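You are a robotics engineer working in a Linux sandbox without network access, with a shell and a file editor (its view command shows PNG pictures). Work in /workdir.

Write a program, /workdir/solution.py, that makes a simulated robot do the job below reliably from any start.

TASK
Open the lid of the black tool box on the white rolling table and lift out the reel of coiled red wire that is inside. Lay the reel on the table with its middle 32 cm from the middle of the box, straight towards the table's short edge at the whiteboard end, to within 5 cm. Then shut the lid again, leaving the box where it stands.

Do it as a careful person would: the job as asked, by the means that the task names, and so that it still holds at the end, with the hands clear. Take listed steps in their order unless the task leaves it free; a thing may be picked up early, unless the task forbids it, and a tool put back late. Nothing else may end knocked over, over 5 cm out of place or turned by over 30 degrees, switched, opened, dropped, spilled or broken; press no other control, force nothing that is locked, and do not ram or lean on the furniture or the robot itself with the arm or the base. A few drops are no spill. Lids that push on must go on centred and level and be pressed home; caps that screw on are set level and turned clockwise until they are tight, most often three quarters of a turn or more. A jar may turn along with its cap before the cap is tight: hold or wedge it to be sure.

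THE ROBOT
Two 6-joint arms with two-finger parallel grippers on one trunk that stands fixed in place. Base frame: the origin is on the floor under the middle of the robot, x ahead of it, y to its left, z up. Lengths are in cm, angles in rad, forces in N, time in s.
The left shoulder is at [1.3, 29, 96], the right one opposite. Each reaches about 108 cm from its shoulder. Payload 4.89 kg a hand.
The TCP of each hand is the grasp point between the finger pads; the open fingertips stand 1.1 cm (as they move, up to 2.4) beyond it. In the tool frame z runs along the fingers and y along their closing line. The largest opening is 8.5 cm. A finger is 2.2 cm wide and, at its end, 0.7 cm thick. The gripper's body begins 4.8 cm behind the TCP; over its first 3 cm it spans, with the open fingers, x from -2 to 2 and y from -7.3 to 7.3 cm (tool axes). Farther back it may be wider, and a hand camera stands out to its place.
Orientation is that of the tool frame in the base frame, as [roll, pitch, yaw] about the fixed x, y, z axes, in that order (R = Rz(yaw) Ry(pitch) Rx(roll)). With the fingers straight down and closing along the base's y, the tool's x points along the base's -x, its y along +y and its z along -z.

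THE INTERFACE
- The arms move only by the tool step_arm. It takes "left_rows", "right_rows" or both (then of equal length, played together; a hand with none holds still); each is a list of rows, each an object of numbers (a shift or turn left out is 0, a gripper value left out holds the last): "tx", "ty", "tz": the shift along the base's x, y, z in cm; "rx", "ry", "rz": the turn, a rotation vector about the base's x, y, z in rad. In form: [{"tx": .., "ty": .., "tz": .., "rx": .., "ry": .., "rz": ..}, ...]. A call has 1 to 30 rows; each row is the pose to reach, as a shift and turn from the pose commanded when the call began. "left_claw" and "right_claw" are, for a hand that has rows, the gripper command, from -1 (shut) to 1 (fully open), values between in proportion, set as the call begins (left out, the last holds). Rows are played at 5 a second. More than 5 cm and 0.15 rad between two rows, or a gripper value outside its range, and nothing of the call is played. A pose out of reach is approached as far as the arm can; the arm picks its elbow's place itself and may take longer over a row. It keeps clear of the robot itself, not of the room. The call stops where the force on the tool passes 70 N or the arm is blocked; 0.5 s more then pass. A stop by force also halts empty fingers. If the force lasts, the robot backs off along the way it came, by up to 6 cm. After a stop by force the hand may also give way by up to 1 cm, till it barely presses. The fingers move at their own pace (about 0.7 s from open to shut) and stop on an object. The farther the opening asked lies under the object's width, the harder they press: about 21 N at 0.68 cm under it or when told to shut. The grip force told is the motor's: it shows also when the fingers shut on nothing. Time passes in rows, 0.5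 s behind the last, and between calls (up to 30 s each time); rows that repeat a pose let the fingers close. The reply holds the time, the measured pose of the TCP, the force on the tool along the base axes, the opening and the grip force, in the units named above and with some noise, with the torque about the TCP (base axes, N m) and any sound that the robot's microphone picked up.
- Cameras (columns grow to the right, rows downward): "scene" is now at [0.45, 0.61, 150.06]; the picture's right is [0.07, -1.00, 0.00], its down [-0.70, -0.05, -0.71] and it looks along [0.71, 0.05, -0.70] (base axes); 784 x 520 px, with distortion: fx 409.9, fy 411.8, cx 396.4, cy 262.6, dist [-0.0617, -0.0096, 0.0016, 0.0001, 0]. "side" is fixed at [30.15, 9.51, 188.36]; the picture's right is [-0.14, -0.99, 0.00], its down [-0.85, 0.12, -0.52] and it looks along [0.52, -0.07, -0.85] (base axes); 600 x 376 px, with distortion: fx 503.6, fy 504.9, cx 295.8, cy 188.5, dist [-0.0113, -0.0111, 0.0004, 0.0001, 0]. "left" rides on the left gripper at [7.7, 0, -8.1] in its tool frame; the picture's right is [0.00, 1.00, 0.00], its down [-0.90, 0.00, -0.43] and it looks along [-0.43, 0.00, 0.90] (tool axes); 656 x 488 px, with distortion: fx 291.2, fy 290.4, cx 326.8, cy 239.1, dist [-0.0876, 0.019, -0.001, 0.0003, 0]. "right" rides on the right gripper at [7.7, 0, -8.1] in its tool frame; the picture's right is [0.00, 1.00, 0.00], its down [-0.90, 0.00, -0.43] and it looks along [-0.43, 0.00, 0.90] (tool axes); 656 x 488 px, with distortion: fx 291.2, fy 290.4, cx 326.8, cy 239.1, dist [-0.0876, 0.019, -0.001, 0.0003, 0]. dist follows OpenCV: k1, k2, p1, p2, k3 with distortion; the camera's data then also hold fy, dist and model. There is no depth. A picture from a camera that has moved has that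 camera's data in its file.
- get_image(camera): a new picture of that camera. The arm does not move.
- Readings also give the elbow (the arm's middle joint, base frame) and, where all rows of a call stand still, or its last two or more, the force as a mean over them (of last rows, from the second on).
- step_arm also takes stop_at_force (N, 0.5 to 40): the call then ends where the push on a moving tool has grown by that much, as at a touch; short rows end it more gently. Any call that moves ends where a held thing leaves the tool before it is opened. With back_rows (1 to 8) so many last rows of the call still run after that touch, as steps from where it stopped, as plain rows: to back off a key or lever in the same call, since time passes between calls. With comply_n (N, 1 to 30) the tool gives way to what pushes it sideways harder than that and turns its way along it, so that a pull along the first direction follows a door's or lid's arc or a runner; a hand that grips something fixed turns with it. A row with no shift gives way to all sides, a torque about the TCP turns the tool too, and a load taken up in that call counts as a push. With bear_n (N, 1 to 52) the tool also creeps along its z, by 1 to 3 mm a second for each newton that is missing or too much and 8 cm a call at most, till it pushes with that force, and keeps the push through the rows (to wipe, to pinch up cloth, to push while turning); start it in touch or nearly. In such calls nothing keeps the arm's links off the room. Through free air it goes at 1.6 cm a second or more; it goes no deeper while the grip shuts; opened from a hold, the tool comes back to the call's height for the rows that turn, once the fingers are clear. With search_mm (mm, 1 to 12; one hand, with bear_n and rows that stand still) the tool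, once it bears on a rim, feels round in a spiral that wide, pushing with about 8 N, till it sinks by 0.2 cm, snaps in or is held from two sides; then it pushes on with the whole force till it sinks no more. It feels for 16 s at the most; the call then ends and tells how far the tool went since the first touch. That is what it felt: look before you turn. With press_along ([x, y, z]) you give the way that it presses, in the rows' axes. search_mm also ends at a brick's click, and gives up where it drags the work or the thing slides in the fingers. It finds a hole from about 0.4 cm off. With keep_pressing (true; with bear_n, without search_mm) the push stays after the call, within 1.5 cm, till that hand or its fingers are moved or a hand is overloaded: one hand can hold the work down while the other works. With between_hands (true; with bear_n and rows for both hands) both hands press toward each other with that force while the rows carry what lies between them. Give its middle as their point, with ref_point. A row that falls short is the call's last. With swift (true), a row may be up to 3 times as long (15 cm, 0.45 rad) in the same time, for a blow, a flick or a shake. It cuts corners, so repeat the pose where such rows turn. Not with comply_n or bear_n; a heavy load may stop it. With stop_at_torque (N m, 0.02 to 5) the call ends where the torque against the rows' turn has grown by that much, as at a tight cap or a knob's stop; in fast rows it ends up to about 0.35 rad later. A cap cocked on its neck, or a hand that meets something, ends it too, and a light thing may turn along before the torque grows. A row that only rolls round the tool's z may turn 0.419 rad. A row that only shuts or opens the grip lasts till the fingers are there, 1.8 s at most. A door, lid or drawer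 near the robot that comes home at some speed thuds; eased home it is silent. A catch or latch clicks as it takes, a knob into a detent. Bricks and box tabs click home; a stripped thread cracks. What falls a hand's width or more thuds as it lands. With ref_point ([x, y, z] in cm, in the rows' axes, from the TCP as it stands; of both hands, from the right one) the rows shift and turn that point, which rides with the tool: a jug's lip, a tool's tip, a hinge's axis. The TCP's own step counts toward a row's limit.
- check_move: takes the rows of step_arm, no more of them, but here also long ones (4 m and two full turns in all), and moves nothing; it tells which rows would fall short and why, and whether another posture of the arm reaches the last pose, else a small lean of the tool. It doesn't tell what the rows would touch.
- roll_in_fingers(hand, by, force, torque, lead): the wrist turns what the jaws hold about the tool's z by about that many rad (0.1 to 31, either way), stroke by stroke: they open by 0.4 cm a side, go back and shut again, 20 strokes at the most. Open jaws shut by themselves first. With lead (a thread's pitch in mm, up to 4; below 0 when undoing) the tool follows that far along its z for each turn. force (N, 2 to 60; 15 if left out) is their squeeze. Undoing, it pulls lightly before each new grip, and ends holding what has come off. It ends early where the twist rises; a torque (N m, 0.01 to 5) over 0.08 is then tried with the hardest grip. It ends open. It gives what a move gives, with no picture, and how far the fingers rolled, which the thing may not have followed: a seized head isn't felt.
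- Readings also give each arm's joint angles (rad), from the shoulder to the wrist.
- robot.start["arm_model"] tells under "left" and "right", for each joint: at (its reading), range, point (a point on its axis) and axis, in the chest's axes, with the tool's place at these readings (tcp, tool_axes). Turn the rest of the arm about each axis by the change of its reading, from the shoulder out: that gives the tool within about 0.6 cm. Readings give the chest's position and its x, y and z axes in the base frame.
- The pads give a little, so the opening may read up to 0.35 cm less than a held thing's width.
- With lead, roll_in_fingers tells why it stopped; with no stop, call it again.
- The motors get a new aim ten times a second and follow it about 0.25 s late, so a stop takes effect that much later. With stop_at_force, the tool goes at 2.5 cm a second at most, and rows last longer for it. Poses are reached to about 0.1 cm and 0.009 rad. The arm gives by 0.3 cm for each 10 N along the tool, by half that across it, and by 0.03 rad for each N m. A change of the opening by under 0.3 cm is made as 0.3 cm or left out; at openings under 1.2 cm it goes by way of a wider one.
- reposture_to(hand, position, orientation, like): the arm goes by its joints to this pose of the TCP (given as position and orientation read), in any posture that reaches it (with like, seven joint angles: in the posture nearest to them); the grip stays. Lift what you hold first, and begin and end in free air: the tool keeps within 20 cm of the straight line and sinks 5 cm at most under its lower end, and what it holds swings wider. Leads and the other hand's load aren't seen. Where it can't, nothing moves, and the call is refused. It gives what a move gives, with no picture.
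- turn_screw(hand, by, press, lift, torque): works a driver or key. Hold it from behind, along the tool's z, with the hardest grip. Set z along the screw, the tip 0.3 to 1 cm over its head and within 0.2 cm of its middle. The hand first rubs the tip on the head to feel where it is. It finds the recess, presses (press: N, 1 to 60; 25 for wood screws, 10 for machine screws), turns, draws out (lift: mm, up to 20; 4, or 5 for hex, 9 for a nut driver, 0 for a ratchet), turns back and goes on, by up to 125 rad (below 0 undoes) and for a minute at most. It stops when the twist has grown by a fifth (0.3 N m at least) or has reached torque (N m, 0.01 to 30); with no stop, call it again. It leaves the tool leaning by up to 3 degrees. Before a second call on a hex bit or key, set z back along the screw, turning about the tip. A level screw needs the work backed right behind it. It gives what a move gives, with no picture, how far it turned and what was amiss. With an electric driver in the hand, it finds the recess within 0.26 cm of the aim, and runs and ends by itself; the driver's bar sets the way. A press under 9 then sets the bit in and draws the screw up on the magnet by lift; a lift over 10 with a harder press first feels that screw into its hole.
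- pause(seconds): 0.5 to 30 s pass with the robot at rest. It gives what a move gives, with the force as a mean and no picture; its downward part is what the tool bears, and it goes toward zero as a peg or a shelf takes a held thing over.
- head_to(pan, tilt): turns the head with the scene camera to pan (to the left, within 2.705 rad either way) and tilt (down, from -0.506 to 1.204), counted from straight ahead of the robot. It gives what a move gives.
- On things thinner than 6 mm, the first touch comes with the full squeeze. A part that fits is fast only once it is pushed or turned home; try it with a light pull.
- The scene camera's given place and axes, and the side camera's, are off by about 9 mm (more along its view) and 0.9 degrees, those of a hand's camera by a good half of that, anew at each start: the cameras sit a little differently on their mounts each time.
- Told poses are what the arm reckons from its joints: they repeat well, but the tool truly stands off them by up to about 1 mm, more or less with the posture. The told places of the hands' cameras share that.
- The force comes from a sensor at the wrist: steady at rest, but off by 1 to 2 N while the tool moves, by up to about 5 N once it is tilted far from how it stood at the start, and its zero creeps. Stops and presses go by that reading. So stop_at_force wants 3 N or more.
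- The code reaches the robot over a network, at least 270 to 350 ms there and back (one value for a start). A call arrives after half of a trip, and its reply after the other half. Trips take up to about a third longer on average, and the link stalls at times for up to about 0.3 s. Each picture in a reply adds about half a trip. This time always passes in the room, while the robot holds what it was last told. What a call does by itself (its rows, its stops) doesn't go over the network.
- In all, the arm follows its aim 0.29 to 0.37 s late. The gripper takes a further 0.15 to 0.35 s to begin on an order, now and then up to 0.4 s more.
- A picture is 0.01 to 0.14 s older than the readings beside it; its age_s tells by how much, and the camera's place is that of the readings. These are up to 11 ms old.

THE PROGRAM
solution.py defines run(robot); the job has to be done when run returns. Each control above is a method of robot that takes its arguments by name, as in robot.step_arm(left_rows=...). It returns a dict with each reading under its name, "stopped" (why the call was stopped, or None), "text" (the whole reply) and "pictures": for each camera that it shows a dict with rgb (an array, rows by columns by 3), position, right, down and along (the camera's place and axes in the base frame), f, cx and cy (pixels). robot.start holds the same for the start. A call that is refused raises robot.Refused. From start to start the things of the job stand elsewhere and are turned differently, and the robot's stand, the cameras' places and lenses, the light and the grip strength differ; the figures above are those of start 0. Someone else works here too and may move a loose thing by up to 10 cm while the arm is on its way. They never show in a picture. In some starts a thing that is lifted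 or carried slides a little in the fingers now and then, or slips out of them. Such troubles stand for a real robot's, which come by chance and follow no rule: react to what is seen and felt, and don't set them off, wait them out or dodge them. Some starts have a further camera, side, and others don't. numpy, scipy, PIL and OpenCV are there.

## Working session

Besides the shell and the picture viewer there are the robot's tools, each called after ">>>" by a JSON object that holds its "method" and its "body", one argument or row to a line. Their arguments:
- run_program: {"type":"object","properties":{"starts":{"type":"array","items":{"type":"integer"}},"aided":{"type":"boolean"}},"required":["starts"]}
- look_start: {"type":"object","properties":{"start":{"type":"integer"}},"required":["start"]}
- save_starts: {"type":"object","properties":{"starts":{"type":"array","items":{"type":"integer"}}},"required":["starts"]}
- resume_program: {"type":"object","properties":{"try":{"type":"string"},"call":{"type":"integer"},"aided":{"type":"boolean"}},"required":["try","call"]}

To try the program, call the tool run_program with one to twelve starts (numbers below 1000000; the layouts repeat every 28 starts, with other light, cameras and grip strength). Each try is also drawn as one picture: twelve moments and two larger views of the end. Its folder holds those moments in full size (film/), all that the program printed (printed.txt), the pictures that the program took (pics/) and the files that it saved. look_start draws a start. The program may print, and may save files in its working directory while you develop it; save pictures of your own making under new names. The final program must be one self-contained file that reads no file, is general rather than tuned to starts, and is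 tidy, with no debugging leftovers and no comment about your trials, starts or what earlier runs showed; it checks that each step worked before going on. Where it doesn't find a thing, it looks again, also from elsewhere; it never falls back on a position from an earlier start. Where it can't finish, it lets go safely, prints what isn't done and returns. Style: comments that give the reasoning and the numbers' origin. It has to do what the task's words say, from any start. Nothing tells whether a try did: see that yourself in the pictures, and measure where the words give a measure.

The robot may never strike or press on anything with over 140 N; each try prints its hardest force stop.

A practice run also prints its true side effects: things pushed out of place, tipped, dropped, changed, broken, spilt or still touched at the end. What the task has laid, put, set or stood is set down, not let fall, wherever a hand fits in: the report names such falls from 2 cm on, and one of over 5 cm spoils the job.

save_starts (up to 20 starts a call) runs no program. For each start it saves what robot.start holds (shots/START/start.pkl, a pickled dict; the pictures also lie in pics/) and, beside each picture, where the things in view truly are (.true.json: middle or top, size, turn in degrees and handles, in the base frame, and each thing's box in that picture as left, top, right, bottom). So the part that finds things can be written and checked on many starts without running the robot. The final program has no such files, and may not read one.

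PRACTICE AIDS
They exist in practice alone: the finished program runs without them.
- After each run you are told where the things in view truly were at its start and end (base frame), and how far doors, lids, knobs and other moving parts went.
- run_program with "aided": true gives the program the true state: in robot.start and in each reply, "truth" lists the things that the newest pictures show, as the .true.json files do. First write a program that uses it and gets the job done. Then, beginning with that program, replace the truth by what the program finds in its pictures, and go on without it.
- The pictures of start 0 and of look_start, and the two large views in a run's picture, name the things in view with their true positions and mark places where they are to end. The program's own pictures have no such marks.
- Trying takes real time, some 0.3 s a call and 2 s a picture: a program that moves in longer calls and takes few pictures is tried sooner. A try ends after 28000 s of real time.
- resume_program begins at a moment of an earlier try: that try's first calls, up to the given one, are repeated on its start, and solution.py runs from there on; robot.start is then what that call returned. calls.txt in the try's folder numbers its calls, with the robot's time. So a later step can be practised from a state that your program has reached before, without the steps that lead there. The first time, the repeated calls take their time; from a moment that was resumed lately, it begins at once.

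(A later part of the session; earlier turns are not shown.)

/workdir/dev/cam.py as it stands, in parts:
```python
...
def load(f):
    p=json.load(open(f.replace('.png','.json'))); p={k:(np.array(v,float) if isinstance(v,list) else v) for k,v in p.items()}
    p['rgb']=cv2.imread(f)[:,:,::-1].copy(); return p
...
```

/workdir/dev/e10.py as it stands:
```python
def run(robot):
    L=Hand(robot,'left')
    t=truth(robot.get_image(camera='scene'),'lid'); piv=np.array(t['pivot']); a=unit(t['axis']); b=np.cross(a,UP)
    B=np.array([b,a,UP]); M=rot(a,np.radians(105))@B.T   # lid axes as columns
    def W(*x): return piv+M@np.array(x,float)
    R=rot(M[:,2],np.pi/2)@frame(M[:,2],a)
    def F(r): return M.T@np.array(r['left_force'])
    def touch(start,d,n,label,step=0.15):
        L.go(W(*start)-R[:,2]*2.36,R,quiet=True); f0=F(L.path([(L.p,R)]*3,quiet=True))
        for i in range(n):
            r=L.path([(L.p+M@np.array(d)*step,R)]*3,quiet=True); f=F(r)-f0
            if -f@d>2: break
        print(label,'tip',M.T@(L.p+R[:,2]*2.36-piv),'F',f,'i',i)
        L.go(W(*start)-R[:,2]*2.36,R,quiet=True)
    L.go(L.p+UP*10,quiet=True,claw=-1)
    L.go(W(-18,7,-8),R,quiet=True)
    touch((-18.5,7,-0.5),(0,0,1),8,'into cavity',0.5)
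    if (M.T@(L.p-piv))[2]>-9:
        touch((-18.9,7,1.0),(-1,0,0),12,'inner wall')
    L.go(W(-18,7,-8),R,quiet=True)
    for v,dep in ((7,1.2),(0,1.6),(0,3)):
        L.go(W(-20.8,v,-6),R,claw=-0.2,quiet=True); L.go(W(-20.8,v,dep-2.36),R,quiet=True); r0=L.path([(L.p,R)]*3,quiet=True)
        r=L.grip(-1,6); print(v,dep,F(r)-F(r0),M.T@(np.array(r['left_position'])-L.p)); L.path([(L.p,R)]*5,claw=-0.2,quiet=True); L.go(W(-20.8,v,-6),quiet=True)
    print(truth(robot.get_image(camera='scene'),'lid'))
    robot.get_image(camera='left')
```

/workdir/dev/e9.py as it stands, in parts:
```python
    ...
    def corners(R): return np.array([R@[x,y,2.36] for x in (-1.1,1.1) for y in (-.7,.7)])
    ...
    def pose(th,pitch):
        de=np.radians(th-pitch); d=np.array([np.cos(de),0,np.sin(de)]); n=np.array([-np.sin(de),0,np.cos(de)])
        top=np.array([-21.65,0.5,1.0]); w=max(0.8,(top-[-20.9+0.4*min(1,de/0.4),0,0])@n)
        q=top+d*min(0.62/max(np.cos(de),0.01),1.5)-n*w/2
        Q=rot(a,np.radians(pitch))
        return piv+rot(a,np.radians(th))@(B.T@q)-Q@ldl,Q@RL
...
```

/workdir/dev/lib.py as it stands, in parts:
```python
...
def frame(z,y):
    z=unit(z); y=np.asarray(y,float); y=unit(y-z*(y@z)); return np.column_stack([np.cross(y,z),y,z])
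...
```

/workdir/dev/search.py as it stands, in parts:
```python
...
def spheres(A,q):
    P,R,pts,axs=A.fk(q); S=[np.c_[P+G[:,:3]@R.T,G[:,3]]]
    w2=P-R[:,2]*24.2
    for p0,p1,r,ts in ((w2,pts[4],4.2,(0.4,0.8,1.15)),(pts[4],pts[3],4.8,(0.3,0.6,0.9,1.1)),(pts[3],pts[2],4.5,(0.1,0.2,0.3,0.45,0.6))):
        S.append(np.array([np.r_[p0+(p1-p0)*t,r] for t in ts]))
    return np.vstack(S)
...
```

```bash
cd /workdir; mkdir -p src; cat > src/a_base.py <<'EOF'
"""Open the tool box, lay the wire reel on the table beside it, and shut the box.

The lid has a catch that can hold more than it takes to tip the light box, so
one hand pinches the lid's lip while the other braces the body right under it.
Pictures give places to about half a centimetre; touches give the rest.

Lengths are in cm and forces in N. Angles named in degrees say so.
The box frame has its origin under the middle of the box, on the table:
u runs from the front (lip) to the hinge, v to the left, z up.
"""
import itertools

import cv2
import numpy as np
from scipy.ndimage import map_coordinates
from scipy.optimize import least_squares
from scipy.spatial.transform import Rotation

UP = np.array([0.0, 0.0, 1.0])


class Trouble(Exception):
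    """A step did not work; the text says what was seen or felt."""


# ---------------------------------------------------------------- geometry

def unit(v):
    v = np.asarray(v, float)
    return v / np.linalg.norm(v)


def turn(axis, degrees):
    return Rotation.from_rotvec(unit(axis) * np.radians(degrees)).as_matrix()


def rotvec(matrix):
    return Rotation.from_matrix(matrix).as_rotvec()


def tool_axes(heading, down, roll=0.0):
    """Tool frame whose fingers point `down` degrees below the level heading.

    With no roll the jaws close level and the camera is on the lower side.
    """
    level = np.array([[0.0, 0, 1], [0, 1, 0], [-1, 0, 0]])
    return turn(UP, heading) @ turn([0, 1, 0], down) @ level @ turn(UP, roll)


class Frame:
    """A level frame: origin and heading (degrees) in the base frame."""

    def __init__(self, origin, heading):
        self.origin = np.array(origin, float)
        self.heading = float(heading)
        self.axes = turn(UP, heading)
        self.back, self.left = self.axes[:, 0], self.axes[:, 1]

    def to_base(self, points):
        return self.origin + np.asarray(points, float) @ self.axes.T

    def to_local(self, points):
        return (np.asarray(points, float) - self.origin) @ self.axes

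    def shifted(self, local):
        return Frame(self.to_base(local), self.heading)

EOF
cat > src/c_vision.py <<'EOF'

# ------------------------------------------------------------------ vision

class View:
    """One picture with its camera model."""

    def __init__(self, picture):
        self.rgb = np.asarray(picture["rgb"], np.float32)
        self.place = np.array(picture["position"], float)
        self.axes = np.array([picture[k] for k in ("right", "down", "along")], float)
        self.focal = np.array([picture["f"], picture.get("fy", picture["f"])])
        self.centre = np.array([picture["cx"], picture["cy"]])
        self.dist = np.array(picture.get("dist", np.zeros(5)), float)
        self.size = np.array(self.rgb.shape[1::-1])
        # Differences of log brightness do not depend on light or exposure.
        self.shade = np.log(cv2.GaussianBlur(self.rgb.mean(axis=2), (0, 0), 0.8) + 10)
        self.hidden = np.zeros(self.shade.shape, np.uint8)

    def flat(self, points):
        """Pinhole coordinates, in which straight edges stay straight."""
        local = (np.asarray(points, float) - self.place) @ self.axes.T
        return local[..., :2] / np.maximum(local[..., 2:], 1e-3)

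    def pixel(self, points):
        # The lens model folds back far outside the picture, hence the clip.
        x, y = np.moveaxis(np.clip(self.flat(points), -1.6, 1.6), -1, 0)
        k1, k2, p1, p2, k3 = self.dist
        r2 = x * x + y * y
        gain = 1 + r2 * (k1 + r2 * (k2 + r2 * k3))
        bent = [x * gain + 2 * p1 * x * y + p2 * (r2 + 2 * x * x),
                y * gain + 2 * p2 * x * y + p1 * (r2 + 2 * y * y)]
        return np.stack(bent, axis=-1) * self.focal + self.centre

    def on_level(self, pixels, height):
        """Where the rays through these pixels meet a level plane."""
        matrix = np.array([[self.focal[0], 0, self.centre[0]],
                           [0, self.focal[1], self.centre[1]], [0, 0, 1]])
        pixels = np.asarray(pixels, float).reshape(-1, 1, 2)
        flat = cv2.undistortPoints(pixels, matrix, self.dist).reshape(-1, 2)
        rays = np.c_[flat, np.ones(len(flat))] @ self.axes
        return self.place + rays * ((height - self.place[2]) / np.minimum(rays[:, 2:], -1e-3))

    def sample(self, pixels, image=None):
        image = self.shade if image is None else image
        return map_coordinates(image, [pixels[..., 1], pixels[..., 0]], order=1, mode="nearest")

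    def shows(self, pixels):
        inside = np.all((pixels > 3) & (pixels < self.size - 4), axis=-1)
        return inside & (self.sample(pixels, self.hidden) == 0)

    def hide(self, spheres):
        """Mark what these spheres (parts of the robot) cover."""
        depth = (spheres[:, :3] - self.place) @ self.axes[2]
        for sphere, ahead in zip(spheres[depth > 2.5], depth[depth > 2.5]):
            sight = unit(sphere[:3] - self.place)
            across = unit(np.cross(sight, self.axes[1]))
            ring = np.outer(CIRCLE[:, 0], across) + np.outer(CIRCLE[:, 1], np.cross(sight, across))
            # The extra centimetre is for the error of the camera's place.
            rim = self.pixel(sphere[:3] + ring * (sphere[3] + min(1.0, 0.04 * ahead)))
            cv2.fillConvexPoly(self.hidden, cv2.convexHull(rim.astype(np.int32)), 1)


CIRCLE = np.array([(np.cos(t), np.sin(t)) for t in np.radians(np.arange(0, 360, 15))])


def outline(view, corners, spacing=1.5):
    """Points along the silhouette of a convex body, and their outward normals in the picture."""
    hull = cv2.convexHull(view.flat(corners).astype(np.float32), returnPoints=False)[:, 0]
    points, ahead = [], []
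    for start, end in zip(corners[hull], corners[np.roll(hull, -1)]):
        count = max(1, round(np.linalg.norm(end - start) / spacing))
        points.append(start + np.outer((np.arange(count) + 0.5) / count, end - start))
        ahead.append(points[-1] + 0.01 * unit(end - start))
    points = np.vstack(points)
    pixels = view.pixel(points)
    normals = (view.pixel(np.vstack(ahead)) - pixels)[:, ::-1] * [1, -1]
    normals /= np.linalg.norm(normals, axis=1, keepdims=True) + 1e-12
    normals *= np.sign(np.sum(normals * (pixels - pixels.mean(axis=0)), axis=1))[:, None]
    return points, pixels, normals


def rounded_ring(half_u, half_v, z, radius=1.6):
    arc = np.radians([0, 45, 90])
    return [(su * (half_u - radius + radius * np.cos(t)), sv * (half_v - radius + radius * np.sin(t)), z)
            for su in (-1, 1) for sv in (-1, 1) for t in arc]


BOX_HULL = np.array(rounded_ring(9.6, 19.2, 0.3) + rounded_ring(10.4, 20.0, 12.3)
                    + rounded_ring(10.0, 19.6, 16.8) + rounded_ring(9.0, 18.6, 17.8))
CLASP = np.array([-11.0, 11.2, 12.0])


def outline_contrast(view, box, reach):
    """Share of the box's outline that is dark inside and light outside (0 to 1)."""
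    _, pixels, normals = outline(view, box.to_base(BOX_HULL), 3.0)
    seen = view.shows(pixels + reach * normals) & view.shows(pixels - reach * normals)
    if seen.mean() < 0.4:
        return 0.0
    step = view.sample(pixels + reach * normals) - view.sample(pixels - reach * normals)
    return float(np.clip(step[seen] / 0.5, -1, 1).sum() / max(seen.sum(), 0.7 * len(seen)))


def clasp_contrast(view, box):
    """How much lighter the two metal clasps are than the wall between them."""
    shades = [view.sample(view.pixel(box.to_base([CLASP * [1, v, 1]])))[0] for v in (-1, 1, -0.5, 0.5)]
    return min(shades[:2]) - max(shades[2:])


def edge_offsets(view, pixels, normals, reach):
    """For each pixel: how far along its normal the steepest rise of brightness lies, and how steep it is."""
    steps = np.arange(-reach - 1, reach + 1.01, 0.5)
    shade = view.sample(pixels[:, None] + steps[:, None] * normals[:, None])
    rise = shade[:, 4:] - shade[:, :-4]
    best = np.argmax(rise * (1 - 0.3 * np.abs(steps[2:-2]) / reach), axis=1)
    return steps[2:-2][best], rise[np.arange(len(best)), best]


def fit_box(view, box, slack):
    """Fit the box's outline to a picture, starting within `slack` cm of it."""
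    scale = view.focal[0] / np.linalg.norm(box.to_base([0, 0, 10]) - view.place)
    for share in (1.0, 0.7, 0.5, 0.3, 0.3):
        reach = max(3, round(slack * share * scale))
        points, pixels, normals = outline(view, box.to_base(BOX_HULL), 1.0)
        offsets, rise = edge_offsets(view, pixels, normals, reach)
        keep = (rise > 0.06) & view.shows(pixels + reach * normals) & view.shows(pixels - reach * normals)
        if keep.sum() < 25:
            break
        local, normals = box.to_local(points[keep]), normals[keep]
        edges = pixels[keep] + offsets[keep, None] * normals

        def moved(change):
            return Frame(box.origin + [change[0], change[1], 0], box.heading + change[2])

        def misses(change):
            return np.sum((view.pixel(moved(change).to_base(local)) - edges) * normals, axis=1) / scale

        box = moved(least_squares(misses, np.zeros(3), loss="cauchy", f_scale=0.3, diff_step=1e-3).x)
    return box


def search_box(view):
    """The shut box anywhere on a table top in this picture, or None."""
    # Places whose inside is dark are shortlisted, then judged by their outline.
    columns, rows = np.meshgrid(np.arange(0, view.size[0], 7), np.arange(0, view.size[1], 7))
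    middles = view.on_level(np.c_[columns.ravel(), rows.ravel()], TABLE_HEIGHT + 9) - 9 * UP
    middles = middles[np.linalg.norm(middles[:, :2], axis=1) < 140]
    inside = np.array(list(itertools.product((-7, 7), (-16, -8, 0, 8, 16), (3, 14))))
    around = np.array([(u, v, 0) for u in (-13, 0) for v in (-25, 25)] + [(-14, v, 0) for v in (-12, 0, 12)])
    shortlist = []
    for heading in range(-90, 90, 10):
        axes = turn(UP, heading)
        dark = view.pixel(middles[:, None] + inside @ axes.T)
        light = view.pixel(middles[:, None] + around @ axes.T)
        score = (np.median(view.sample(light), axis=1) - np.percentile(view.sample(dark), 85, axis=1))
        score[view.shows(dark).mean(axis=1) < 0.6] = -9
        shortlist += [(score[i], Frame(middles[i], heading)) for i in np.argsort(-score)[:25]]
    shortlist = [box for _, box in sorted(shortlist, key=lambda entry: -entry[0])[:150]]
    shortlist.sort(key=lambda box: -outline_contrast(view, box, 7))
    fits = [fit_box(view, box, 3.0) for box in shortlist[:4]]
    fits.sort(key=lambda box: -outline_contrast(view, box, 3))
    for box in fits:
        if outline_contrast(view, box, 3) > 0.55 and clasp_contrast(view, box) > 0.15:
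            return box
    return None

EOF
cat > dev/t_coarse.py <<'EOF'
import sys,pickle,json,time
TABLE_HEIGHT=74.
exec(open('src/a_base.py').read()+open('src/c_vision.py').read())
np.set_printoptions(precision=2,suppress=True)
for i in range(28):
    st=pickle.load(open(f'shots/{i}/start.pkl','rb')); t=json.load(open(f'shots/{i}/pics/000_scene.true.json'))['things'][0]
    a=unit(t['axis']); h=np.degrees(np.arctan2(-a[0],a[1])); T=Frame([*t['centre'][:2],74],h).shifted([0.1,0,0])
    v=View(st['pictures']['scene']); t0=time.time(); b=search_box(v)
    print(i,None if b is None else (T.to_local(b.origin)[:2],round(b.heading-h,1),round(outline_contrast(v,b,3),2),round(float(clasp_contrast(v,b)),2)),round(time.time()-t0,1))
EOF
python3 dev/t_coarse.py
```

```text
0 (array([-0.93, -1.37]), np.float64(0.3), 0.95, 0.79) 1.1
1 (array([1.67, 0.33]), np.float64(-0.0), 1.0, 0.72) 1.1
2 (array([2.  , 0.96]), np.float64(1.3), 0.97, 0.76) 1.1
3 (array([1.43, 1.4 ]), np.float64(3.1), 0.69, 0.5) 1.4
4 (array([-0.46, -0.99]), np.float64(0.8), 0.99, 0.68) 1.2
5 (array([ 0.54, -0.64]), np.float64(-0.2), 1.0, 0.76) 1.3
6 (array([0.32, 1.51]), np.float64(1.6), 0.9, 0.79) 1.1
7 (array([2.26, 1.92]), np.float64(-1.1), 0.76, 0.81) 1.0
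8 (array([-4.46, -1.35]), np.float64(0.6), 0.94, 0.76) 1.3
9 (array([ 0.7 , -0.01]), np.float64(-0.5), 0.98, 0.76) 1.1
10 (array([-1.65, -0.56]), np.float64(-1.0), 0.95, 0.79) 0.8
11 (array([1.1 , 0.95]), np.float64(0.3), 0.89, 0.81) 0.9
12 (array([ 1.73, -0.13]), np.float64(0.8), 1.0, 0.69) 0.9
13 (array([ 2.13, -1.52]), np.float64(-0.3), 0.92, 0.71) 0.8
14 (array([1.58, 0.58]), np.float64(1.3), 1.0, 0.88) 0.9
15 (array([1.35, 1.06]), np.float64(0.6), 0.94, 0.64) 1.0
16 (array([3.03, 0.71]), np.float64(-0.6), 0.67, 0.83) 0.9
17 (array([-2.16,  1.05]), np.float64(0.3), 0.97, 0.71) 1.2
18 (array([ 1.17, -1.73]), np.float64(-1.6), 0.96, 0.6) 1.0
19 (array([1.61, 0.56]), np.float64(0.9), 0.97, 0.57) 0.9
20 (array([3.57, 1.58]), np.float64(-0.6), 0.72, 0.8) 1.3
21 (array([2.48, 0.79]), np.float64(-0.3), 0.94, 0.7) 1.1
22 (array([ 0.44, -0.76]), np.float64(-0.4), 1.0, 0.63) 1.1
23 (array([ 2.27, -0.84]), np.float64(0.7), 1.0, 0.62) 1.0
24 (array([ 2.84, -1.39]), np.float64(-0.3), 1.0, 0.82) 1.1
25 (array([-0.56,  2.21]), np.float64(-0.3), 1.0, 0.81) 1.1
26 (array([-0.38, -1.32]), np.float64(-0.4), 1.0, 0.7) 1.0
27 (array([4.22, 0.66]), np.float64(0.9), 0.72, 0.77) 1.1
```

```bash
cd /workdir; cat >> src/a_base.py <<'EOF'

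# ------------------------------------------------- the things, as measured

TABLE_HEIGHT = 74.0     # only a first guess for the pictures; a touch refines it
HINGE = np.array([10.6, 0.0, 12.4])
OPEN_DEGREES = 105.0
# The lid frame is the box frame moved to the hinge and turned with the lid.
LID_FRONT = -21.0       # outer face of the lid's front wall
LID_WALL = 0.5          # its thickness
LIP_DEPTH, LIP_BOTTOM, LIP_TOP = 0.7, 0.2, 1.0
LIP_THICKNESS = LIP_TOP - LIP_BOTTOM
BRACE_SPOT = np.array([-9.75, 0.0, 2.8])    # low on the tapered front wall, for leverage

EOF
cat > src/b_arm.py <<'EOF'

# -------------------------------------------------------------------- arms

FULL_OPENING = 8.5
WRIST_BEHIND = 24.2     # from the TCP back to the crossing of the last two joints


def tip_reach(opening):
    """How far the fingertips stand beyond the TCP: they swing on links 5.7 cm long."""
    return np.sqrt(5.7 ** 2 - (opening / 2 - 0.5) ** 2) - 3.32


def tip_corners(axes, opening):
    """The outer corners of the fingertips (2.2 wide, 0.7 thick), from the TCP."""
    return np.array([(x, y, tip_reach(opening)) for x in (-1.1, 1.1)
                     for y in (-opening / 2 - 0.7, opening / 2 + 0.7)]) @ axes.T


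def hand_spheres(opening):
    """Spheres (x, y, z, radius) that fill the hand, in the tool frame; the pads come first."""
    shut = np.array([(0, 0.35, 1.3, 1.0), (0, 0.35, -0.5, 1.1), (0, 1.5, -2.6, 1.3),
                     (0, 3.3, -4.4, 1.5), (0, 5.2, -6.3, 1.3), (0, 2.3, -8.5, 2.0)])
    wide = np.array([(0, 4.6, 0.1, 1.0), (0, 4.6, -1.7, 1.1), (0, 5.6, -3.9, 1.4),
                     (0, 5.8, -6.2, 1.5), (0, 5.6, -8.5, 1.4), (0, 2.3, -8.5, 2.0)])
    finger = shut + (wide - shut) * opening / FULL_OPENING
    fingers = np.stack([finger, finger * [1, -1, 1, 1]], axis=1).reshape(-1, 4)
    camera_and_plug = [(8.1, 0, -10.2, 2.0), (5.3, 0, -11.5, 1.0), (-4.2, 0, -10.3, 1.9)]
    body = [(0, 0, -6.8, 2.0)] + [(0, 0, z, 3.9) for z in (-12.5, -15, -18, -21, -24, -26.5)]
    return np.vstack([fingers, camera_and_plug, body])


def between(start, end, step, degrees):
    """Evenly spaced poses from one pose to another, the first left out."""
    shift, twist = end[0] - start[0], rotvec(end[1] @ start[1].T)
    count = int(np.ceil(max(1, np.linalg.norm(shift) / step, np.degrees(np.linalg.norm(twist)) / degrees)))
    return [(start[0] + shift * share, Rotation.from_rotvec(twist * share).as_matrix() @ start[1])
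            for share in np.arange(1, count + 1) / count]


class Arm:
    """Kinematics and moves of one arm. A pose is (TCP position, tool axes)."""

    JOINTS = [0, 1, 3, 4, 5, 6]     # the third entry of the model is a dummy

    def __init__(self, robot, name):
        self.robot, self.name = robot, name
        self.side = 1 if name == "left" else -1
        model = robot.start["arm_model"][name]
        chest = np.array(robot.start["chest position"])
        chest_axes = np.array(robot.start["chest axes"])
        self.zero = np.array(model["at"])[self.JOINTS]
        self.limits = np.array(model["range"])[self.JOINTS]
        self.pivots = chest + np.array(model["point"])[self.JOINTS] @ chest_axes
        self.spins = np.array([unit(a) for a in np.array(model["axis"])[self.JOINTS] @ chest_axes])
        self.tool = (chest + np.array(model["tcp"]) @ chest_axes,
                     Rotation.from_matrix((np.array(model["tool_axes"]) @ chest_axes).T).as_matrix())
        self.read(robot.start)
        self.pose = self.measured   # the pose last commanded, which rows count from

    def read(self, reply):
        def value(key):
            return np.array(reply[f"{self.name}_{key}"], float)
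        self.measured = (value("position"), Rotation.from_euler("xyz", value("orientation")).as_matrix())
        self.force, self.opening = value("force"), float(value("grip_width"))
        self.joints = value("joint angles")[self.JOINTS]

    def forward(self, joints):
        """The tool's pose, a point on each joint's axis, and the axes."""
        turns = Rotation.from_rotvec(self.spins * (joints - self.zero)[:, None]).as_matrix()
        shift, axes, points, spins = np.zeros(3), np.eye(3), [], []
        for pivot, spin, step in zip(self.pivots, self.spins, turns):
            points.append(axes @ pivot + shift)
            spins.append(axes @ spin)
            shift, axes = shift + axes @ (pivot - step @ pivot), axes @ step
        return (axes @ self.tool[0] + shift, axes @ self.tool[1]), np.array(points), np.array(spins)

    def solve(self, pose, joints=None):
        """Joint angles for a pose with the elbow up and the wrist unflipped, or None."""
        if joints is None:
            down = np.arcsin(-pose[1][2, 2])
            joints = np.array([0.3, 1.0, 1.3, np.pi + 0.3 - down, np.pi / 2, 0.0])
            roll = rotvec(self.forward(joints)[0][1].T @ pose[1])[2]
            joints[5] = -roll * self.side
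        for _ in range(40):
            (place, axes), points, spins = self.forward(joints)
            miss = np.r_[pose[0] - place, 30 * rotvec(pose[1] @ axes.T)]
            if np.linalg.norm(miss) < 0.03:
                joints = np.r_[joints[:5], (joints[5] + np.pi) % (2 * np.pi) - np.pi]
                within = np.all((joints > self.limits[:, 0] + 0.06) & (joints < self.limits[:, 1] - 0.06))
                return joints if within and joints[2] > 0.2 and joints[4] > 0.2 else None
            jacobian = np.vstack([np.cross(spins, place - points).T, 30 * spins.T])
            step = jacobian.T @ np.linalg.solve(jacobian @ jacobian.T + np.eye(6), miss)
            joints = joints + step * min(1, 0.4 / np.abs(step).max())
            joints[2] = max(joints[2], 0.1)
        return None

    def spheres(self, joints, opening):
        """Spheres that fill the hand, the wrist and the forearm, in the base frame."""
        (place, axes), points, _ = self.forward(joints)
        hand = hand_spheres(opening)
        parts = [np.c_[place + hand[:, :3] @ axes.T, hand[:, 3]]]
        wrist = place - WRIST_BEHIND * axes[:, 2]
        for start, end, radius, shares in ((wrist, points[4], 4.2, (0.4, 0.8, 1.15)),
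                                           (points[4], points[3], 4.8, (0.3, 0.6, 0.9, 1.1)),
                                           (points[3], points[2], 4.8, np.linspace(0.1, 1, 8))):
            parts.append(np.c_[start + np.outer(shares, end - start), np.full(len(shares), radius)])
        return np.vstack(parts)

    def rows(self, poses):
        keys = ("tx", "ty", "tz", "rx", "ry", "rz")
        return [dict(zip(keys, map(float, np.r_[place - self.pose[0], rotvec(axes @ self.pose[1].T)])))
                for place, axes in poses]

    def spread(self, poses, step=4.0, degrees=7.0):
        """Fill in poses so that no row is longer than asked (five rows a second)."""
        return [pose for pair in zip([self.pose] + poses, poses) for pose in between(*pair, step, degrees)]

    def shifted(self, shift):
        return self.pose[0] + shift, self.pose[1]

    def follow(self, poses, step=4.0, rest=0, opening=None, **options):
        """Move through the poses; return why the move was stopped, or None."""
        poses = self.spread(poses, step)
        poses += poses[-1:] * rest
        if opening is not None:
            options[f"{self.name}_claw"] = 2 * opening / FULL_OPENING - 1
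        return play({self: poses}, **options)

    def move(self, poses, **options):
        """A move through free air, which has to arrive."""
        stopped = self.follow(poses, **options)
        miss = np.linalg.norm(self.measured[0] - poses[-1][0])
        if stopped or miss > 1.0:
            self.pose = self.measured
            raise Trouble(f"the {self.name} hand ended {miss:.1f} cm off its aim ({stopped})")

    def travel(self, pose, opening=None):
        """Go by the joints, so that no joint meets its limit on the way."""
        goal = self.solve(pose)
        if goal is None:
            raise Trouble(f"the {self.name} arm cannot reach {np.round(pose[0])}")
        count = int(np.abs(goal - self.joints).max() / 0.02) + 2
        fine = [self.forward(joints)[0] for joints in np.linspace(self.joints, goal, count)]
        poses = [self.pose]
        for this, following in zip(fine, fine[1:]):
            if len(between(poses[-1], following, 4.0, 7.0)) > 1:
                poses.append(this)
        self.move(poses[1:] + [pose], opening=opening)

    def rest(self):
        """Stand still and return the mean force."""
        self.follow([self.pose], rest=2)
        return self.force

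    def jaws(self, opening):
        """Set the jaws and wait for them (up to 1.4 s); return the opening reached."""
        self.follow([self.pose], rest=5, opening=opening)
        return self.opening

    def touch(self, shift, force=3.0):
        """Creep along `shift` at 0.75 cm/s; return whether something was met."""
        self.rest()
        return self.follow([self.shifted(shift)], step=0.15, stop_at_force=force) is not None

    def look(self):
        view = View(self.robot.get_image(camera=self.name)["pictures"][self.name])
        view.hide(self.spheres(self.joints, self.opening)[:12])
        return view

    def park(self):
        """Fingers down, high and to the side: clear of the other arm and of the head's view."""
        self.travel((np.array([42.0, 38.0 * self.side, 122.0]), tool_axes(0, 90)))


def play(paths, **options):
    """Play poses of one arm, or of both together; return why it was stopped, or None."""
    for first in range(0, len(next(iter(paths.values()))), 30):
        parts = {arm: poses[first:first + 30] for arm, poses in paths.items()}
        rows = {f"{arm.name}_rows": arm.rows(poses) for arm, poses in parts.items()}
        reply = next(iter(paths)).robot.step_arm(**rows, **options)
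        for arm, poses in parts.items():
            arm.read(reply)
            arm.pose = arm.measured if reply["stopped"] else poses[-1]
        if reply["stopped"]:
            return reply["stopped"]
    return None


def camera_pose(place, target, heading):
    """Hand pose that puts its camera at `place`, tipped to face `target`."""
    sight = target - place
    down = np.degrees(np.arctan2(-sight[2], sight @ turn(UP, heading)[:, 0]))
    # The camera sits at (7.7, 0, -8.1) and leans 25.5 degrees toward the fingers.
    axes = tool_axes(heading, down + 25.5)
    return place - axes @ [7.7, 0, -8.1], axes

EOF
cat > src/d_lid.py <<'EOF'

# --------------------------------------------------------------------- lid

FEEL_OPENING = 3.6      # takes in the lip even if its height is 1.3 cm off
LOOSE_OPENING = 3.0     # lets the lid's edge pivot freely between the fingers
LOOSE_DEGREES, PINCH_DEGREES = 10.0, 46.0
LIP_SLANT = -20.0       # the two hands come in from either side, to make room


class Lid:
    """Opens and shuts the lid with one hand; the other braces the body against the catch."""

    def __init__(self, box, hand, brace):
        self.box, self.hand, self.brace = box, hand, brace
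        self.slant = LIP_SLANT * hand.side

    def lip_pose(self, gap=0.0, rise=0.0, opening=LIP_THICKNESS):
        """Jaws one above the other round the shut lip, their leading corner `gap` off the wall."""
        axes = tool_axes(self.box.heading + self.slant, 0, 90 * self.hand.side)
        tip = self.box.to_base(HINGE + [LID_FRONT - gap, 0, (LIP_BOTTOM + LIP_TOP) / 2 + rise])
        lead = np.max(tip_corners(axes, opening) @ self.box.back)
        middle = (tip_reach(opening) * axes[:, 2]) @ self.box.left
        return tip - lead * self.box.back - middle * self.box.left, axes

    def brace_pose(self, gap=0.0, aside=0.0):
        """Shut fingertips on the front wall under the lip; the camera clears wall and table."""
        side = self.brace.side
        axes = tool_axes(self.box.heading - 45 * side, 30, 60 * side)
        corners = tip_corners(axes, 0)
        spot = self.box.to_base(BRACE_SPOT + [-gap, aside * side, 0])
        return spot - corners[np.argmax(corners @ self.box.back)], axes

    def swing_pose(self, degrees, pinched):
        """The hand on the lid's front edge with the lid this far open.

        Turning the hand with the lid would put the wrist out of reach, so it
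        stays nearly level and the edge pivots between the fingers. A pinch
        squeezes the lip out until the fingers lie 50 degrees to the lid; until
        then the jaws are loose and the lid's weight keeps it on the lower one.
        """
        pitch = np.interp(degrees, [LOOSE_DEGREES, PINCH_DEGREES, OPEN_DEGREES], [0, -10, 20])
        lag = np.radians(degrees - pitch)
        along, across = np.array([np.cos(lag), 0, np.sin(lag)]), np.array([-np.sin(lag), 0, np.cos(lag)])
        lip_corner = np.array([LID_FRONT - LIP_DEPTH, 0, LIP_TOP])
        rim_corner = np.array([LID_FRONT + LID_WALL, 0, 0])
        if not pinched:
            # As deep as the upper fingertip allows without meeting the wall.
            depth = min(1.4, (LOOSE_OPENING * np.sin(lag) - LID_WALL) / np.cos(lag))
            tip = rim_corner + depth * along + LOOSE_OPENING / 2 * across
        elif degrees <= LOOSE_DEGREES:
            tip = lip_corner + (LIP_DEPTH - 0.1) * along - LIP_THICKNESS / 2 * across
        else:
            tip = lip_corner + 1.2 * along - (lip_corner - rim_corner) @ across / 2 * across
        place, axes = self.lip_pose()
        tipped = turn(self.box.left, pitch)
        from_tip = place - self.box.to_base(HINGE + [LID_FRONT, 0, (LIP_BOTTOM + LIP_TOP) / 2])
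        return self.box.to_base(HINGE + turn([0, 1, 0], degrees) @ tip) + tipped @ from_tip, tipped @ axes

    def swing(self, start, end, pinched):
        """Follow the arc, 3 degrees (1.1 cm) a row."""
        angles = np.linspace(start, end, int(abs(end - start) / 3) + 2)
        self.hand.move([self.swing_pose(degrees, pinched) for degrees in angles], step=1.5, rest=2)

    def hover(self, pose, back=10.0, rise=10.0):
        return pose[0] - back * pose[1][:, 2] + rise * UP, pose[1]

    def feel_front(self):
        """Touch the front wall with the jaws round the lip, and correct the box's place by it."""
        if not self.hand.touch(3.5 * self.box.back):
            raise Trouble("the fingers did not meet the box's front")
        off = (self.hand.measured[0] - self.lip_pose(opening=FEEL_OPENING)[0]) @ self.box.back
        self.box = self.box.shifted([off + 0.05, 0, 0])

    def feel_lip(self, force):
        """Press the upper finger down on the lip; return how far above its expected height it is."""
        if not self.hand.touch(-3.2 * UP, force):
            raise Trouble("the upper finger did not meet the lip")
        return self.hand.measured[0][2] + self.hand.opening / 2 - self.box.to_base(HINGE)[2] - LIP_TOP

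    def take_lip(self):
        hand = self.hand
        ready = self.lip_pose(gap=2.0, opening=FEEL_OPENING)
        hand.travel(self.hover(ready), opening=FEEL_OPENING)
        hand.move([self.hover(ready, 3, 0), ready], step=2.5)
        self.feel_front()
        DBG('front',self)
        hand.move([self.lip_pose(gap=0.1, opening=FEEL_OPENING)])
        self.box = self.box.shifted([0, 0, self.feel_lip(3.0)])
        DBG('lip',self)
        hand.move([self.lip_pose(gap=0.05)], step=0.5)
        self.idle = hand.rest()
        if abs(hand.jaws(0) - LIP_THICKNESS) > 0.3:
            raise Trouble(f"the jaws shut to {hand.opening:.1f} cm, not on the lip")

    def brace_path(self):
        beside = self.brace_pose(gap=1.0, aside=4.0)
        return [self.hover(self.brace_pose(gap=1.0, aside=8.0), 12, 12), self.hover(beside, 6, 2), beside,
                self.brace_pose(gap=1.0)]

    def pop_catch(self):
        """Lift the lip bit by bit while the hands squeeze the box between lip and foot.

        Alone, the box tips at 9 N on the lip. Each newton of squeeze adds about
        one more, by its leverage and by the brace's friction. As both hands act
        on one upright line and cancel out, the box neither slides nor turns.
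        """
        hand, brace, back = self.hand, self.brace, self.box.back
        path = self.brace_path()
        brace.travel(path[0], opening=0)
        brace.move(path[1:], step=2.0)
        brace_idle = brace.rest()
        brace.move([self.brace_pose(gap=0.1)], step=0.5)
        held, spot = hand.pose, self.brace_pose()
        pull = push = rise = 0.0
        squeeze = lift = 0.0
        for _ in range(30):
            risen = hand.measured[0][2] - held[0][2]
            tipping = risen > 0.3 and lift > 8
            wanted = max(6.0, lift - 1.0) + (4.0 if tipping else 0.0)
            # The two arms in series give 0.06 cm for each newton.
            change = np.clip(0.05 * (wanted - squeeze), -0.05, 0.2)
            push += change if squeeze < 3 else change / 2
            pull += 0 if squeeze < 3 else change / 2
            rise += 0.12 if squeeze > wanted - 3 and not tipping else 0
            stopped = play({hand: [(held[0] - pull * back + rise * UP, held[1])] * 3,
                            brace: [(spot[0] + push * back - rise / 3 * UP, spot[1])] * 3})
            squeeze = (brace_idle - brace.force) @ back
            lift = (self.idle - hand.force)[2]
            DBG('pop %.1f %.1f'%(squeeze,lift),None,self.box.axes.T@(hand.measured[0]-held[0]),self.box.axes.T@(brace.measured[0]-spot[0]),hand.opening)
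            free = hand.measured[0][2] - held[0][2] > 0.45 and lift < 6.5
            if stopped or free or lift > 40 or hand.opening < 0.4:
                break
        # The brace still touches the wall, so it tells where the box is now.
        crept = (brace.measured[0] - spot[0]) @ back
        DBG('crept',None,crept)
        play({hand: [(held[0] + (rise if free else 0) * UP, held[1])] * 2, brace: [self.brace_pose(gap=0.3)] * 2})
        brace.move(path[::-1], step=3.0)
        if not free or hand.opening < 0.4:
            raise Trouble(f"the catch held at {lift:.0f} N" if hand.opening > 0.4 else "the lip slipped out")

    def open(self):
        hand = self.hand
        self.take_lip()
        self.pop_catch()
        DBG('popped',self)
        self.swing(4, LOOSE_DEGREES, pinched=True)
        DBG('10',self)
        hand.jaws(LOOSE_OPENING)
        DBG('loose',self)
        self.swing(LOOSE_DEGREES - 3, PINCH_DEGREES - 3, pinched=False)
        DBG('43',self)
        hand.move([self.swing_pose(PINCH_DEGREES, True)], step=0.5)
        hand.jaws(0)
        DBG('pinched',self)
        self.swing(PINCH_DEGREES, OPEN_DEGREES - 1, pinched=True)
        DBG('104',self)
        hand.jaws(FEEL_OPENING)
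        hand.move([self.hover(hand.pose, 10, 0)])
        DBG('open',self)

    def shut(self):
        hand = self.hand
        edge = self.swing_pose(OPEN_DEGREES, True)
        hand.travel(self.hover(edge, 10, 0), opening=FEEL_OPENING)
        hand.move([edge], step=1.5)
        hand.jaws(0)
        DBG('regrip',self)
        self.swing(OPEN_DEGREES, PINCH_DEGREES, pinched=True)
        DBG('46',self)
        hand.jaws(LOOSE_OPENING)
        DBG('loose',self)
        self.swing(PINCH_DEGREES - 3, 6, pinched=False)
        DBG('6',self)
        hand.move([self.lip_pose(0.15, rise, LOOSE_OPENING) for rise in (2.5, 0)], step=0.4)
        DBG('down',self)
        r=self.feel_lip(20.0)
        DBG('pressed',self,r)

EOF
cat > dev/dbg.py <<'EOF'

np.set_printoptions(precision=2, suppress=True, linewidth=160)
_R={}
def _tr(rep,name):
    for t in rep.get('truth',[]) or []:
        if t['name']==name: return t
def DBG(label,lid=None,*more):
    robot=_R['robot']; s=''
    if lid is not None:
        h=lid.hand; s=f" w {h.opening} F {lid.box.axes.T@(h.force-getattr(lid,'idle',0))}"
        if 'truth' in robot.start and _R.get('pics',True):
            t=_tr(robot.get_image(camera='side' if 'side' in robot.start['pictures'] else 'scene'),'tool box lid')
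            if t:
                a=t['axis']; s+=f" angle {t['now']} hinge-est {lid.box.to_local(t['pivot'])-HINGE} dyaw {np.degrees(np.arctan2(-a[0],a[1]))-lid.box.heading:.1f}"
    print(label+s,*more)
def _wrap(robot):
    _R['robot']=robot
    f=robot.step_arm
    known=set(robot.start.keys())
    def g(**k):
        r=f(**k)
        for l in r['text'].split('\n'):
            key=l.split(':')[0]
            if key not in known and 'joints allow' not in key and not l.startswith('stopped'): 
                if key not in _R.setdefault('seen',set()) or 'mean' not in l: print('   >>',l[:150],[k for k in r if k not in known and k not in _R['seen']])
                _R['seen'].add(key); _R['seen'].update(r.keys())
        return r
    try: robot.step_arm=g
    except Exception as e: print(e)
EOF
cat > dev/r1.py <<'EOF'
def run(robot):
    _wrap(robot)
    L,R=Arm(robot,'left'),Arm(robot,'right')
    L.park(); R.park()
    robot.head_to(pan=0.1,tilt=0.65)
    v=View(robot.get_image(camera='scene')['pictures']['scene'])
    box=search_box(v)
    hand,brace=(L,R) if box.origin[1]>1 else (R,L)
    lid=Lid(box,hand,brace); DBG('scene',lid)
    hand.travel(camera_pose(box.to_base([-24,0,46]),box.to_base([3,0,12]),box.heading),opening=8.5)
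    v=hand.look(); lid.box=fit_box(v,box,5.0); DBG('hand',lid,outline_contrast(v,lid.box,4),clasp_contrast(v,lid.box))
    lid.open()
    lid.shut()
    hand.move([lid.lip_pose(3)])
EOF
cat > dev/mk.sh <<'EOF'
#!/bin/bash
cd /workdir; cat src/[a-e]*.py dev/dbg.py $1 > solution.py; python3 -m py_compile solution.py
EOF
chmod +x dev/mk.sh; dev/mk.sh dev/r1.py
```

```text
(no output)
```

>>> {"method": "run_program", "body": {
  "starts": [19],
  "aided": true
}}

```text
start 19: the program crashed; ended at 108 s after 57 calls; force stops 0; side effects: tool box lid is still touched; picture: runs/015_start19/film.png
truly, at the start (base frame, cm): tool box lid middle [84.9, 15.8, 90.7], turned to -0.0 degrees (shut 0.0, open 105.0); rolling table top top [98.5, 41.8, 74.0], turned -90.0 degrees
truly, at the end (base frame, cm): tool box lid middle [95.8, 15.6, 97.8], turned to 59.8 degrees (shut 0.0, open 105.0); wire reel middle [86.8, 7.6, 75.8], turned -91.0 degrees; rolling table top top [98.5, 41.8, 74.0], turned -90.0 degrees; tool box middle [86.9, 15.7, 80.1], turned -91.0 degrees; corner bracket middle [92.8, 47.4, 75.6], turned -65.0 degrees; aluminium profile middle [69.2, 47.2, 77.0], turned -107.0 degrees
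truly, parts that move: tool box lid turns from 0 (shut) to 105 (open) degrees: -0 at the start, -0 to 105 on the way, 59.8 at the end
t joints allow a turn about the tool's z of"]
front w 3.6 F [-1.7   0.19 -3.2 ] angle -0.0 hinge-est [-0.09 -0.01  0.  ] dyaw 0.4
lip w 3.64 F [-0.9   0.39 -1.7 ] angle -0.0 hinge-est [-0.09 -0.01 -0.11] dyaw 0.4
pop 4.6 -0.3 [ 0.1 -0.   0. ] [0.   0.05 0.03] 0.8
pop 6.2 2.4 [ 0.1 -0.   0. ] [0.   0.05 0.03] 0.8
pop 6.3 4.5 [ 0.1  -0.    0.02] [0.   0.05 0.03] 0.8
pop 6.3 6.7 [ 0.1  -0.    0.03] [0.   0.05 0.02] 0.8
pop 5.9 9.4 [0.12 0.01 0.05] [ 0.    0.07 -0.06] 0.8
pop 6.5 11.2 [ 0.11 -0.    0.05] [ 0.02  0.07 -0.09] 0.8
pop 9.3 11.6 [ 0.11 -0.    0.05] [ 0.03  0.07 -0.09] 0.8
pop 9.9 13.6 [ 0.11 -0.01  0.07] [ 0.03  0.07 -0.09] 0.8
pop 12.1 16.1 [0.14 0.01 0.09] [ 0.05  0.09 -0.09] 0.8
pop 12.9 16.1 [0.14 0.01 0.09] [ 0.05  0.09 -0.09] 0.8
pop 15.0 1.2 [0.17 0.01 0.89] [ 0.05  0.09 -0.09] 0.8
crept 0.05100867615317133
popped w 0.8 F [ 1.5   0.11 -1.4 ] angle 2.4 hinge-est [ 0.11 -0.01 -0.11] dyaw 0.4
10 w 0.84 F [-2.4  -0.72 -3.  ] angle 10.1 hinge-est [ 0.11 -0.01 -0.11] dyaw 0.4
loose w 3.08 F [-3.7  -0.72 -2.1 ] angle 6.9 hinge-est [ 0.11 -0.01 -0.11] dyaw 0.4
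43 w 3.04 F [-3.   -0.12  0.1 ] angle 42.1 hinge-est [ 1.82 -0.3  -0.11] dyaw -0.2
pinched w 0.0 F [-0.9   0.29 -0.5 ] angle 45.8 hinge-est [ 1.92 -0.3  -0.11] dyaw -0.2
104 w 0.0 F [-0.7  0.1  1.5] angle 105.0 hinge-est [ 1.82 -0.3  -0.11] dyaw -0.2
open w 3.6 F [0.2 0.  1. ] angle 105.0 hinge-est [ 1.82 -0.3  -0.11] dyaw -0.2
regrip w 1.0 F [3.9  0.12 9.9 ] angle 104.7 hinge-est [ 1.82 -0.3  -0.11] dyaw -0.2
Traceback (most recent call last):
  File "solution.py", line 661, in run
    lid.shut()
    ~~~~~~~~^^
  File "solution.py", line 609, in shut
    self.swing(OPEN_DEGREES, PINCH_DEGREES, pinched=True)
    ~~~~~~~~~~^^^^^^^^^^^^^^^^^^^^^^^^^^^^^^^^^^^^^^^^^^^
  File "solution.py", line 503, in swing
    self.hand.move([self.swing_pose(degrees, pinched) for degrees in angles], step=1.5, rest=2)
    ~~~~~~~~~~~~~~^^^^^^^^^^^^^^^^^^^^^^^^^^^^^^^^^^^^^^^^^^^^^^^^^^^^^^^^^^^^^^^^^^^^^^^^^^^^^
  File "solution.py", line 215, in move
    raise Trouble(f"the {self.name} hand ended {miss:.1f} cm off its aim ({stopped})")
<run_path>.Trouble: the left hand ended 5.2 cm off its aim (stopped in row 17 (left hand): the held thing left the tool; the commanded pose is now the measured one)
```

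```bash
cd /workdir; cat $(ls -d runs/* | tail -1)/printed.txt | head -30
```

```text
scene w 8.53 F [ 0.2 -0.6 -0.1] angle -0.0 hinge-est [-1.57 -0.53  0.  ] dyaw -0.4
hand w 8.53 F [-0.1  0.3 -0.2] angle -0.0 hinge-est [-0.59 -0.01  0.  ] dyaw 0.4 0.8903519557072566 0.68469095
   >> left_mean force: [-1.12, 0.44, -3.38] ['left_mean force', 'right_mean force', "left joints allow a turn about the tool's z of"]
front w 3.6 F [-1.7   0.19 -3.2 ] angle -0.0 hinge-est [-0.09 -0.01  0.  ] dyaw 0.4
lip w 3.64 F [-0.9   0.39 -1.7 ] angle -0.0 hinge-est [-0.09 -0.01 -0.11] dyaw 0.4
pop 4.6 -0.3 [ 0.1 -0.   0. ] [0.   0.05 0.03] 0.8
pop 6.2 2.4 [ 0.1 -0.   0. ] [0.   0.05 0.03] 0.8
pop 6.3 4.5 [ 0.1  -0.    0.02] [0.   0.05 0.03] 0.8
pop 6.3 6.7 [ 0.1  -0.    0.03] [0.   0.05 0.02] 0.8
pop 5.9 9.4 [0.12 0.01 0.05] [ 0.    0.07 -0.06] 0.8
pop 6.5 11.2 [ 0.11 -0.    0.05] [ 0.02  0.07 -0.09] 0.8
pop 9.3 11.6 [ 0.11 -0.    0.05] [ 0.03  0.07 -0.09] 0.8
pop 9.9 13.6 [ 0.11 -0.01  0.07] [ 0.03  0.07 -0.09] 0.8
pop 12.1 16.1 [0.14 0.01 0.09] [ 0.05  0.09 -0.09] 0.8
pop 12.9 16.1 [0.14 0.01 0.09] [ 0.05  0.09 -0.09] 0.8
pop 15.0 1.2 [0.17 0.01 0.89] [ 0.05  0.09 -0.09] 0.8
crept 0.05100867615317133
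popped w 0.8 F [ 1.5   0.11 -1.4 ] angle 2.4 hinge-est [ 0.11 -0.01 -0.11] dyaw 0.4
10 w 0.84 F [-2.4  -0.72 -3.  ] angle 10.1 hinge-est [ 0.11 -0.01 -0.11] dyaw 0.4
loose w 3.08 F [-3.7  -0.72 -2.1 ] angle 6.9 hinge-est [ 0.11 -0.01 -0.11] dyaw 0.4
43 w 3.04 F [-3.   -0.12  0.1 ] angle 42.1 hinge-est [ 1.82 -0.3  -0.11] dyaw -0.2
pinched w 0.0 F [-0.9   0.29 -0.5 ] angle 45.8 hinge-est [ 1.92 -0.3  -0.11] dyaw -0.2
104 w 0.0 F [-0.7  0.1  1.5] angle 105.0 hinge-est [ 1.82 -0.3  -0.11] dyaw -0.2
open w 3.6 F [0.2 0.  1. ] angle 105.0 hinge-est [ 1.82 -0.3  -0.11] dyaw -0.2
regrip w 1.0 F [3.9  0.12 9.9 ] angle 104.7 hinge-est [ 1.82 -0.3  -0.11] dyaw -0.2
Traceback (most recent call last):
```

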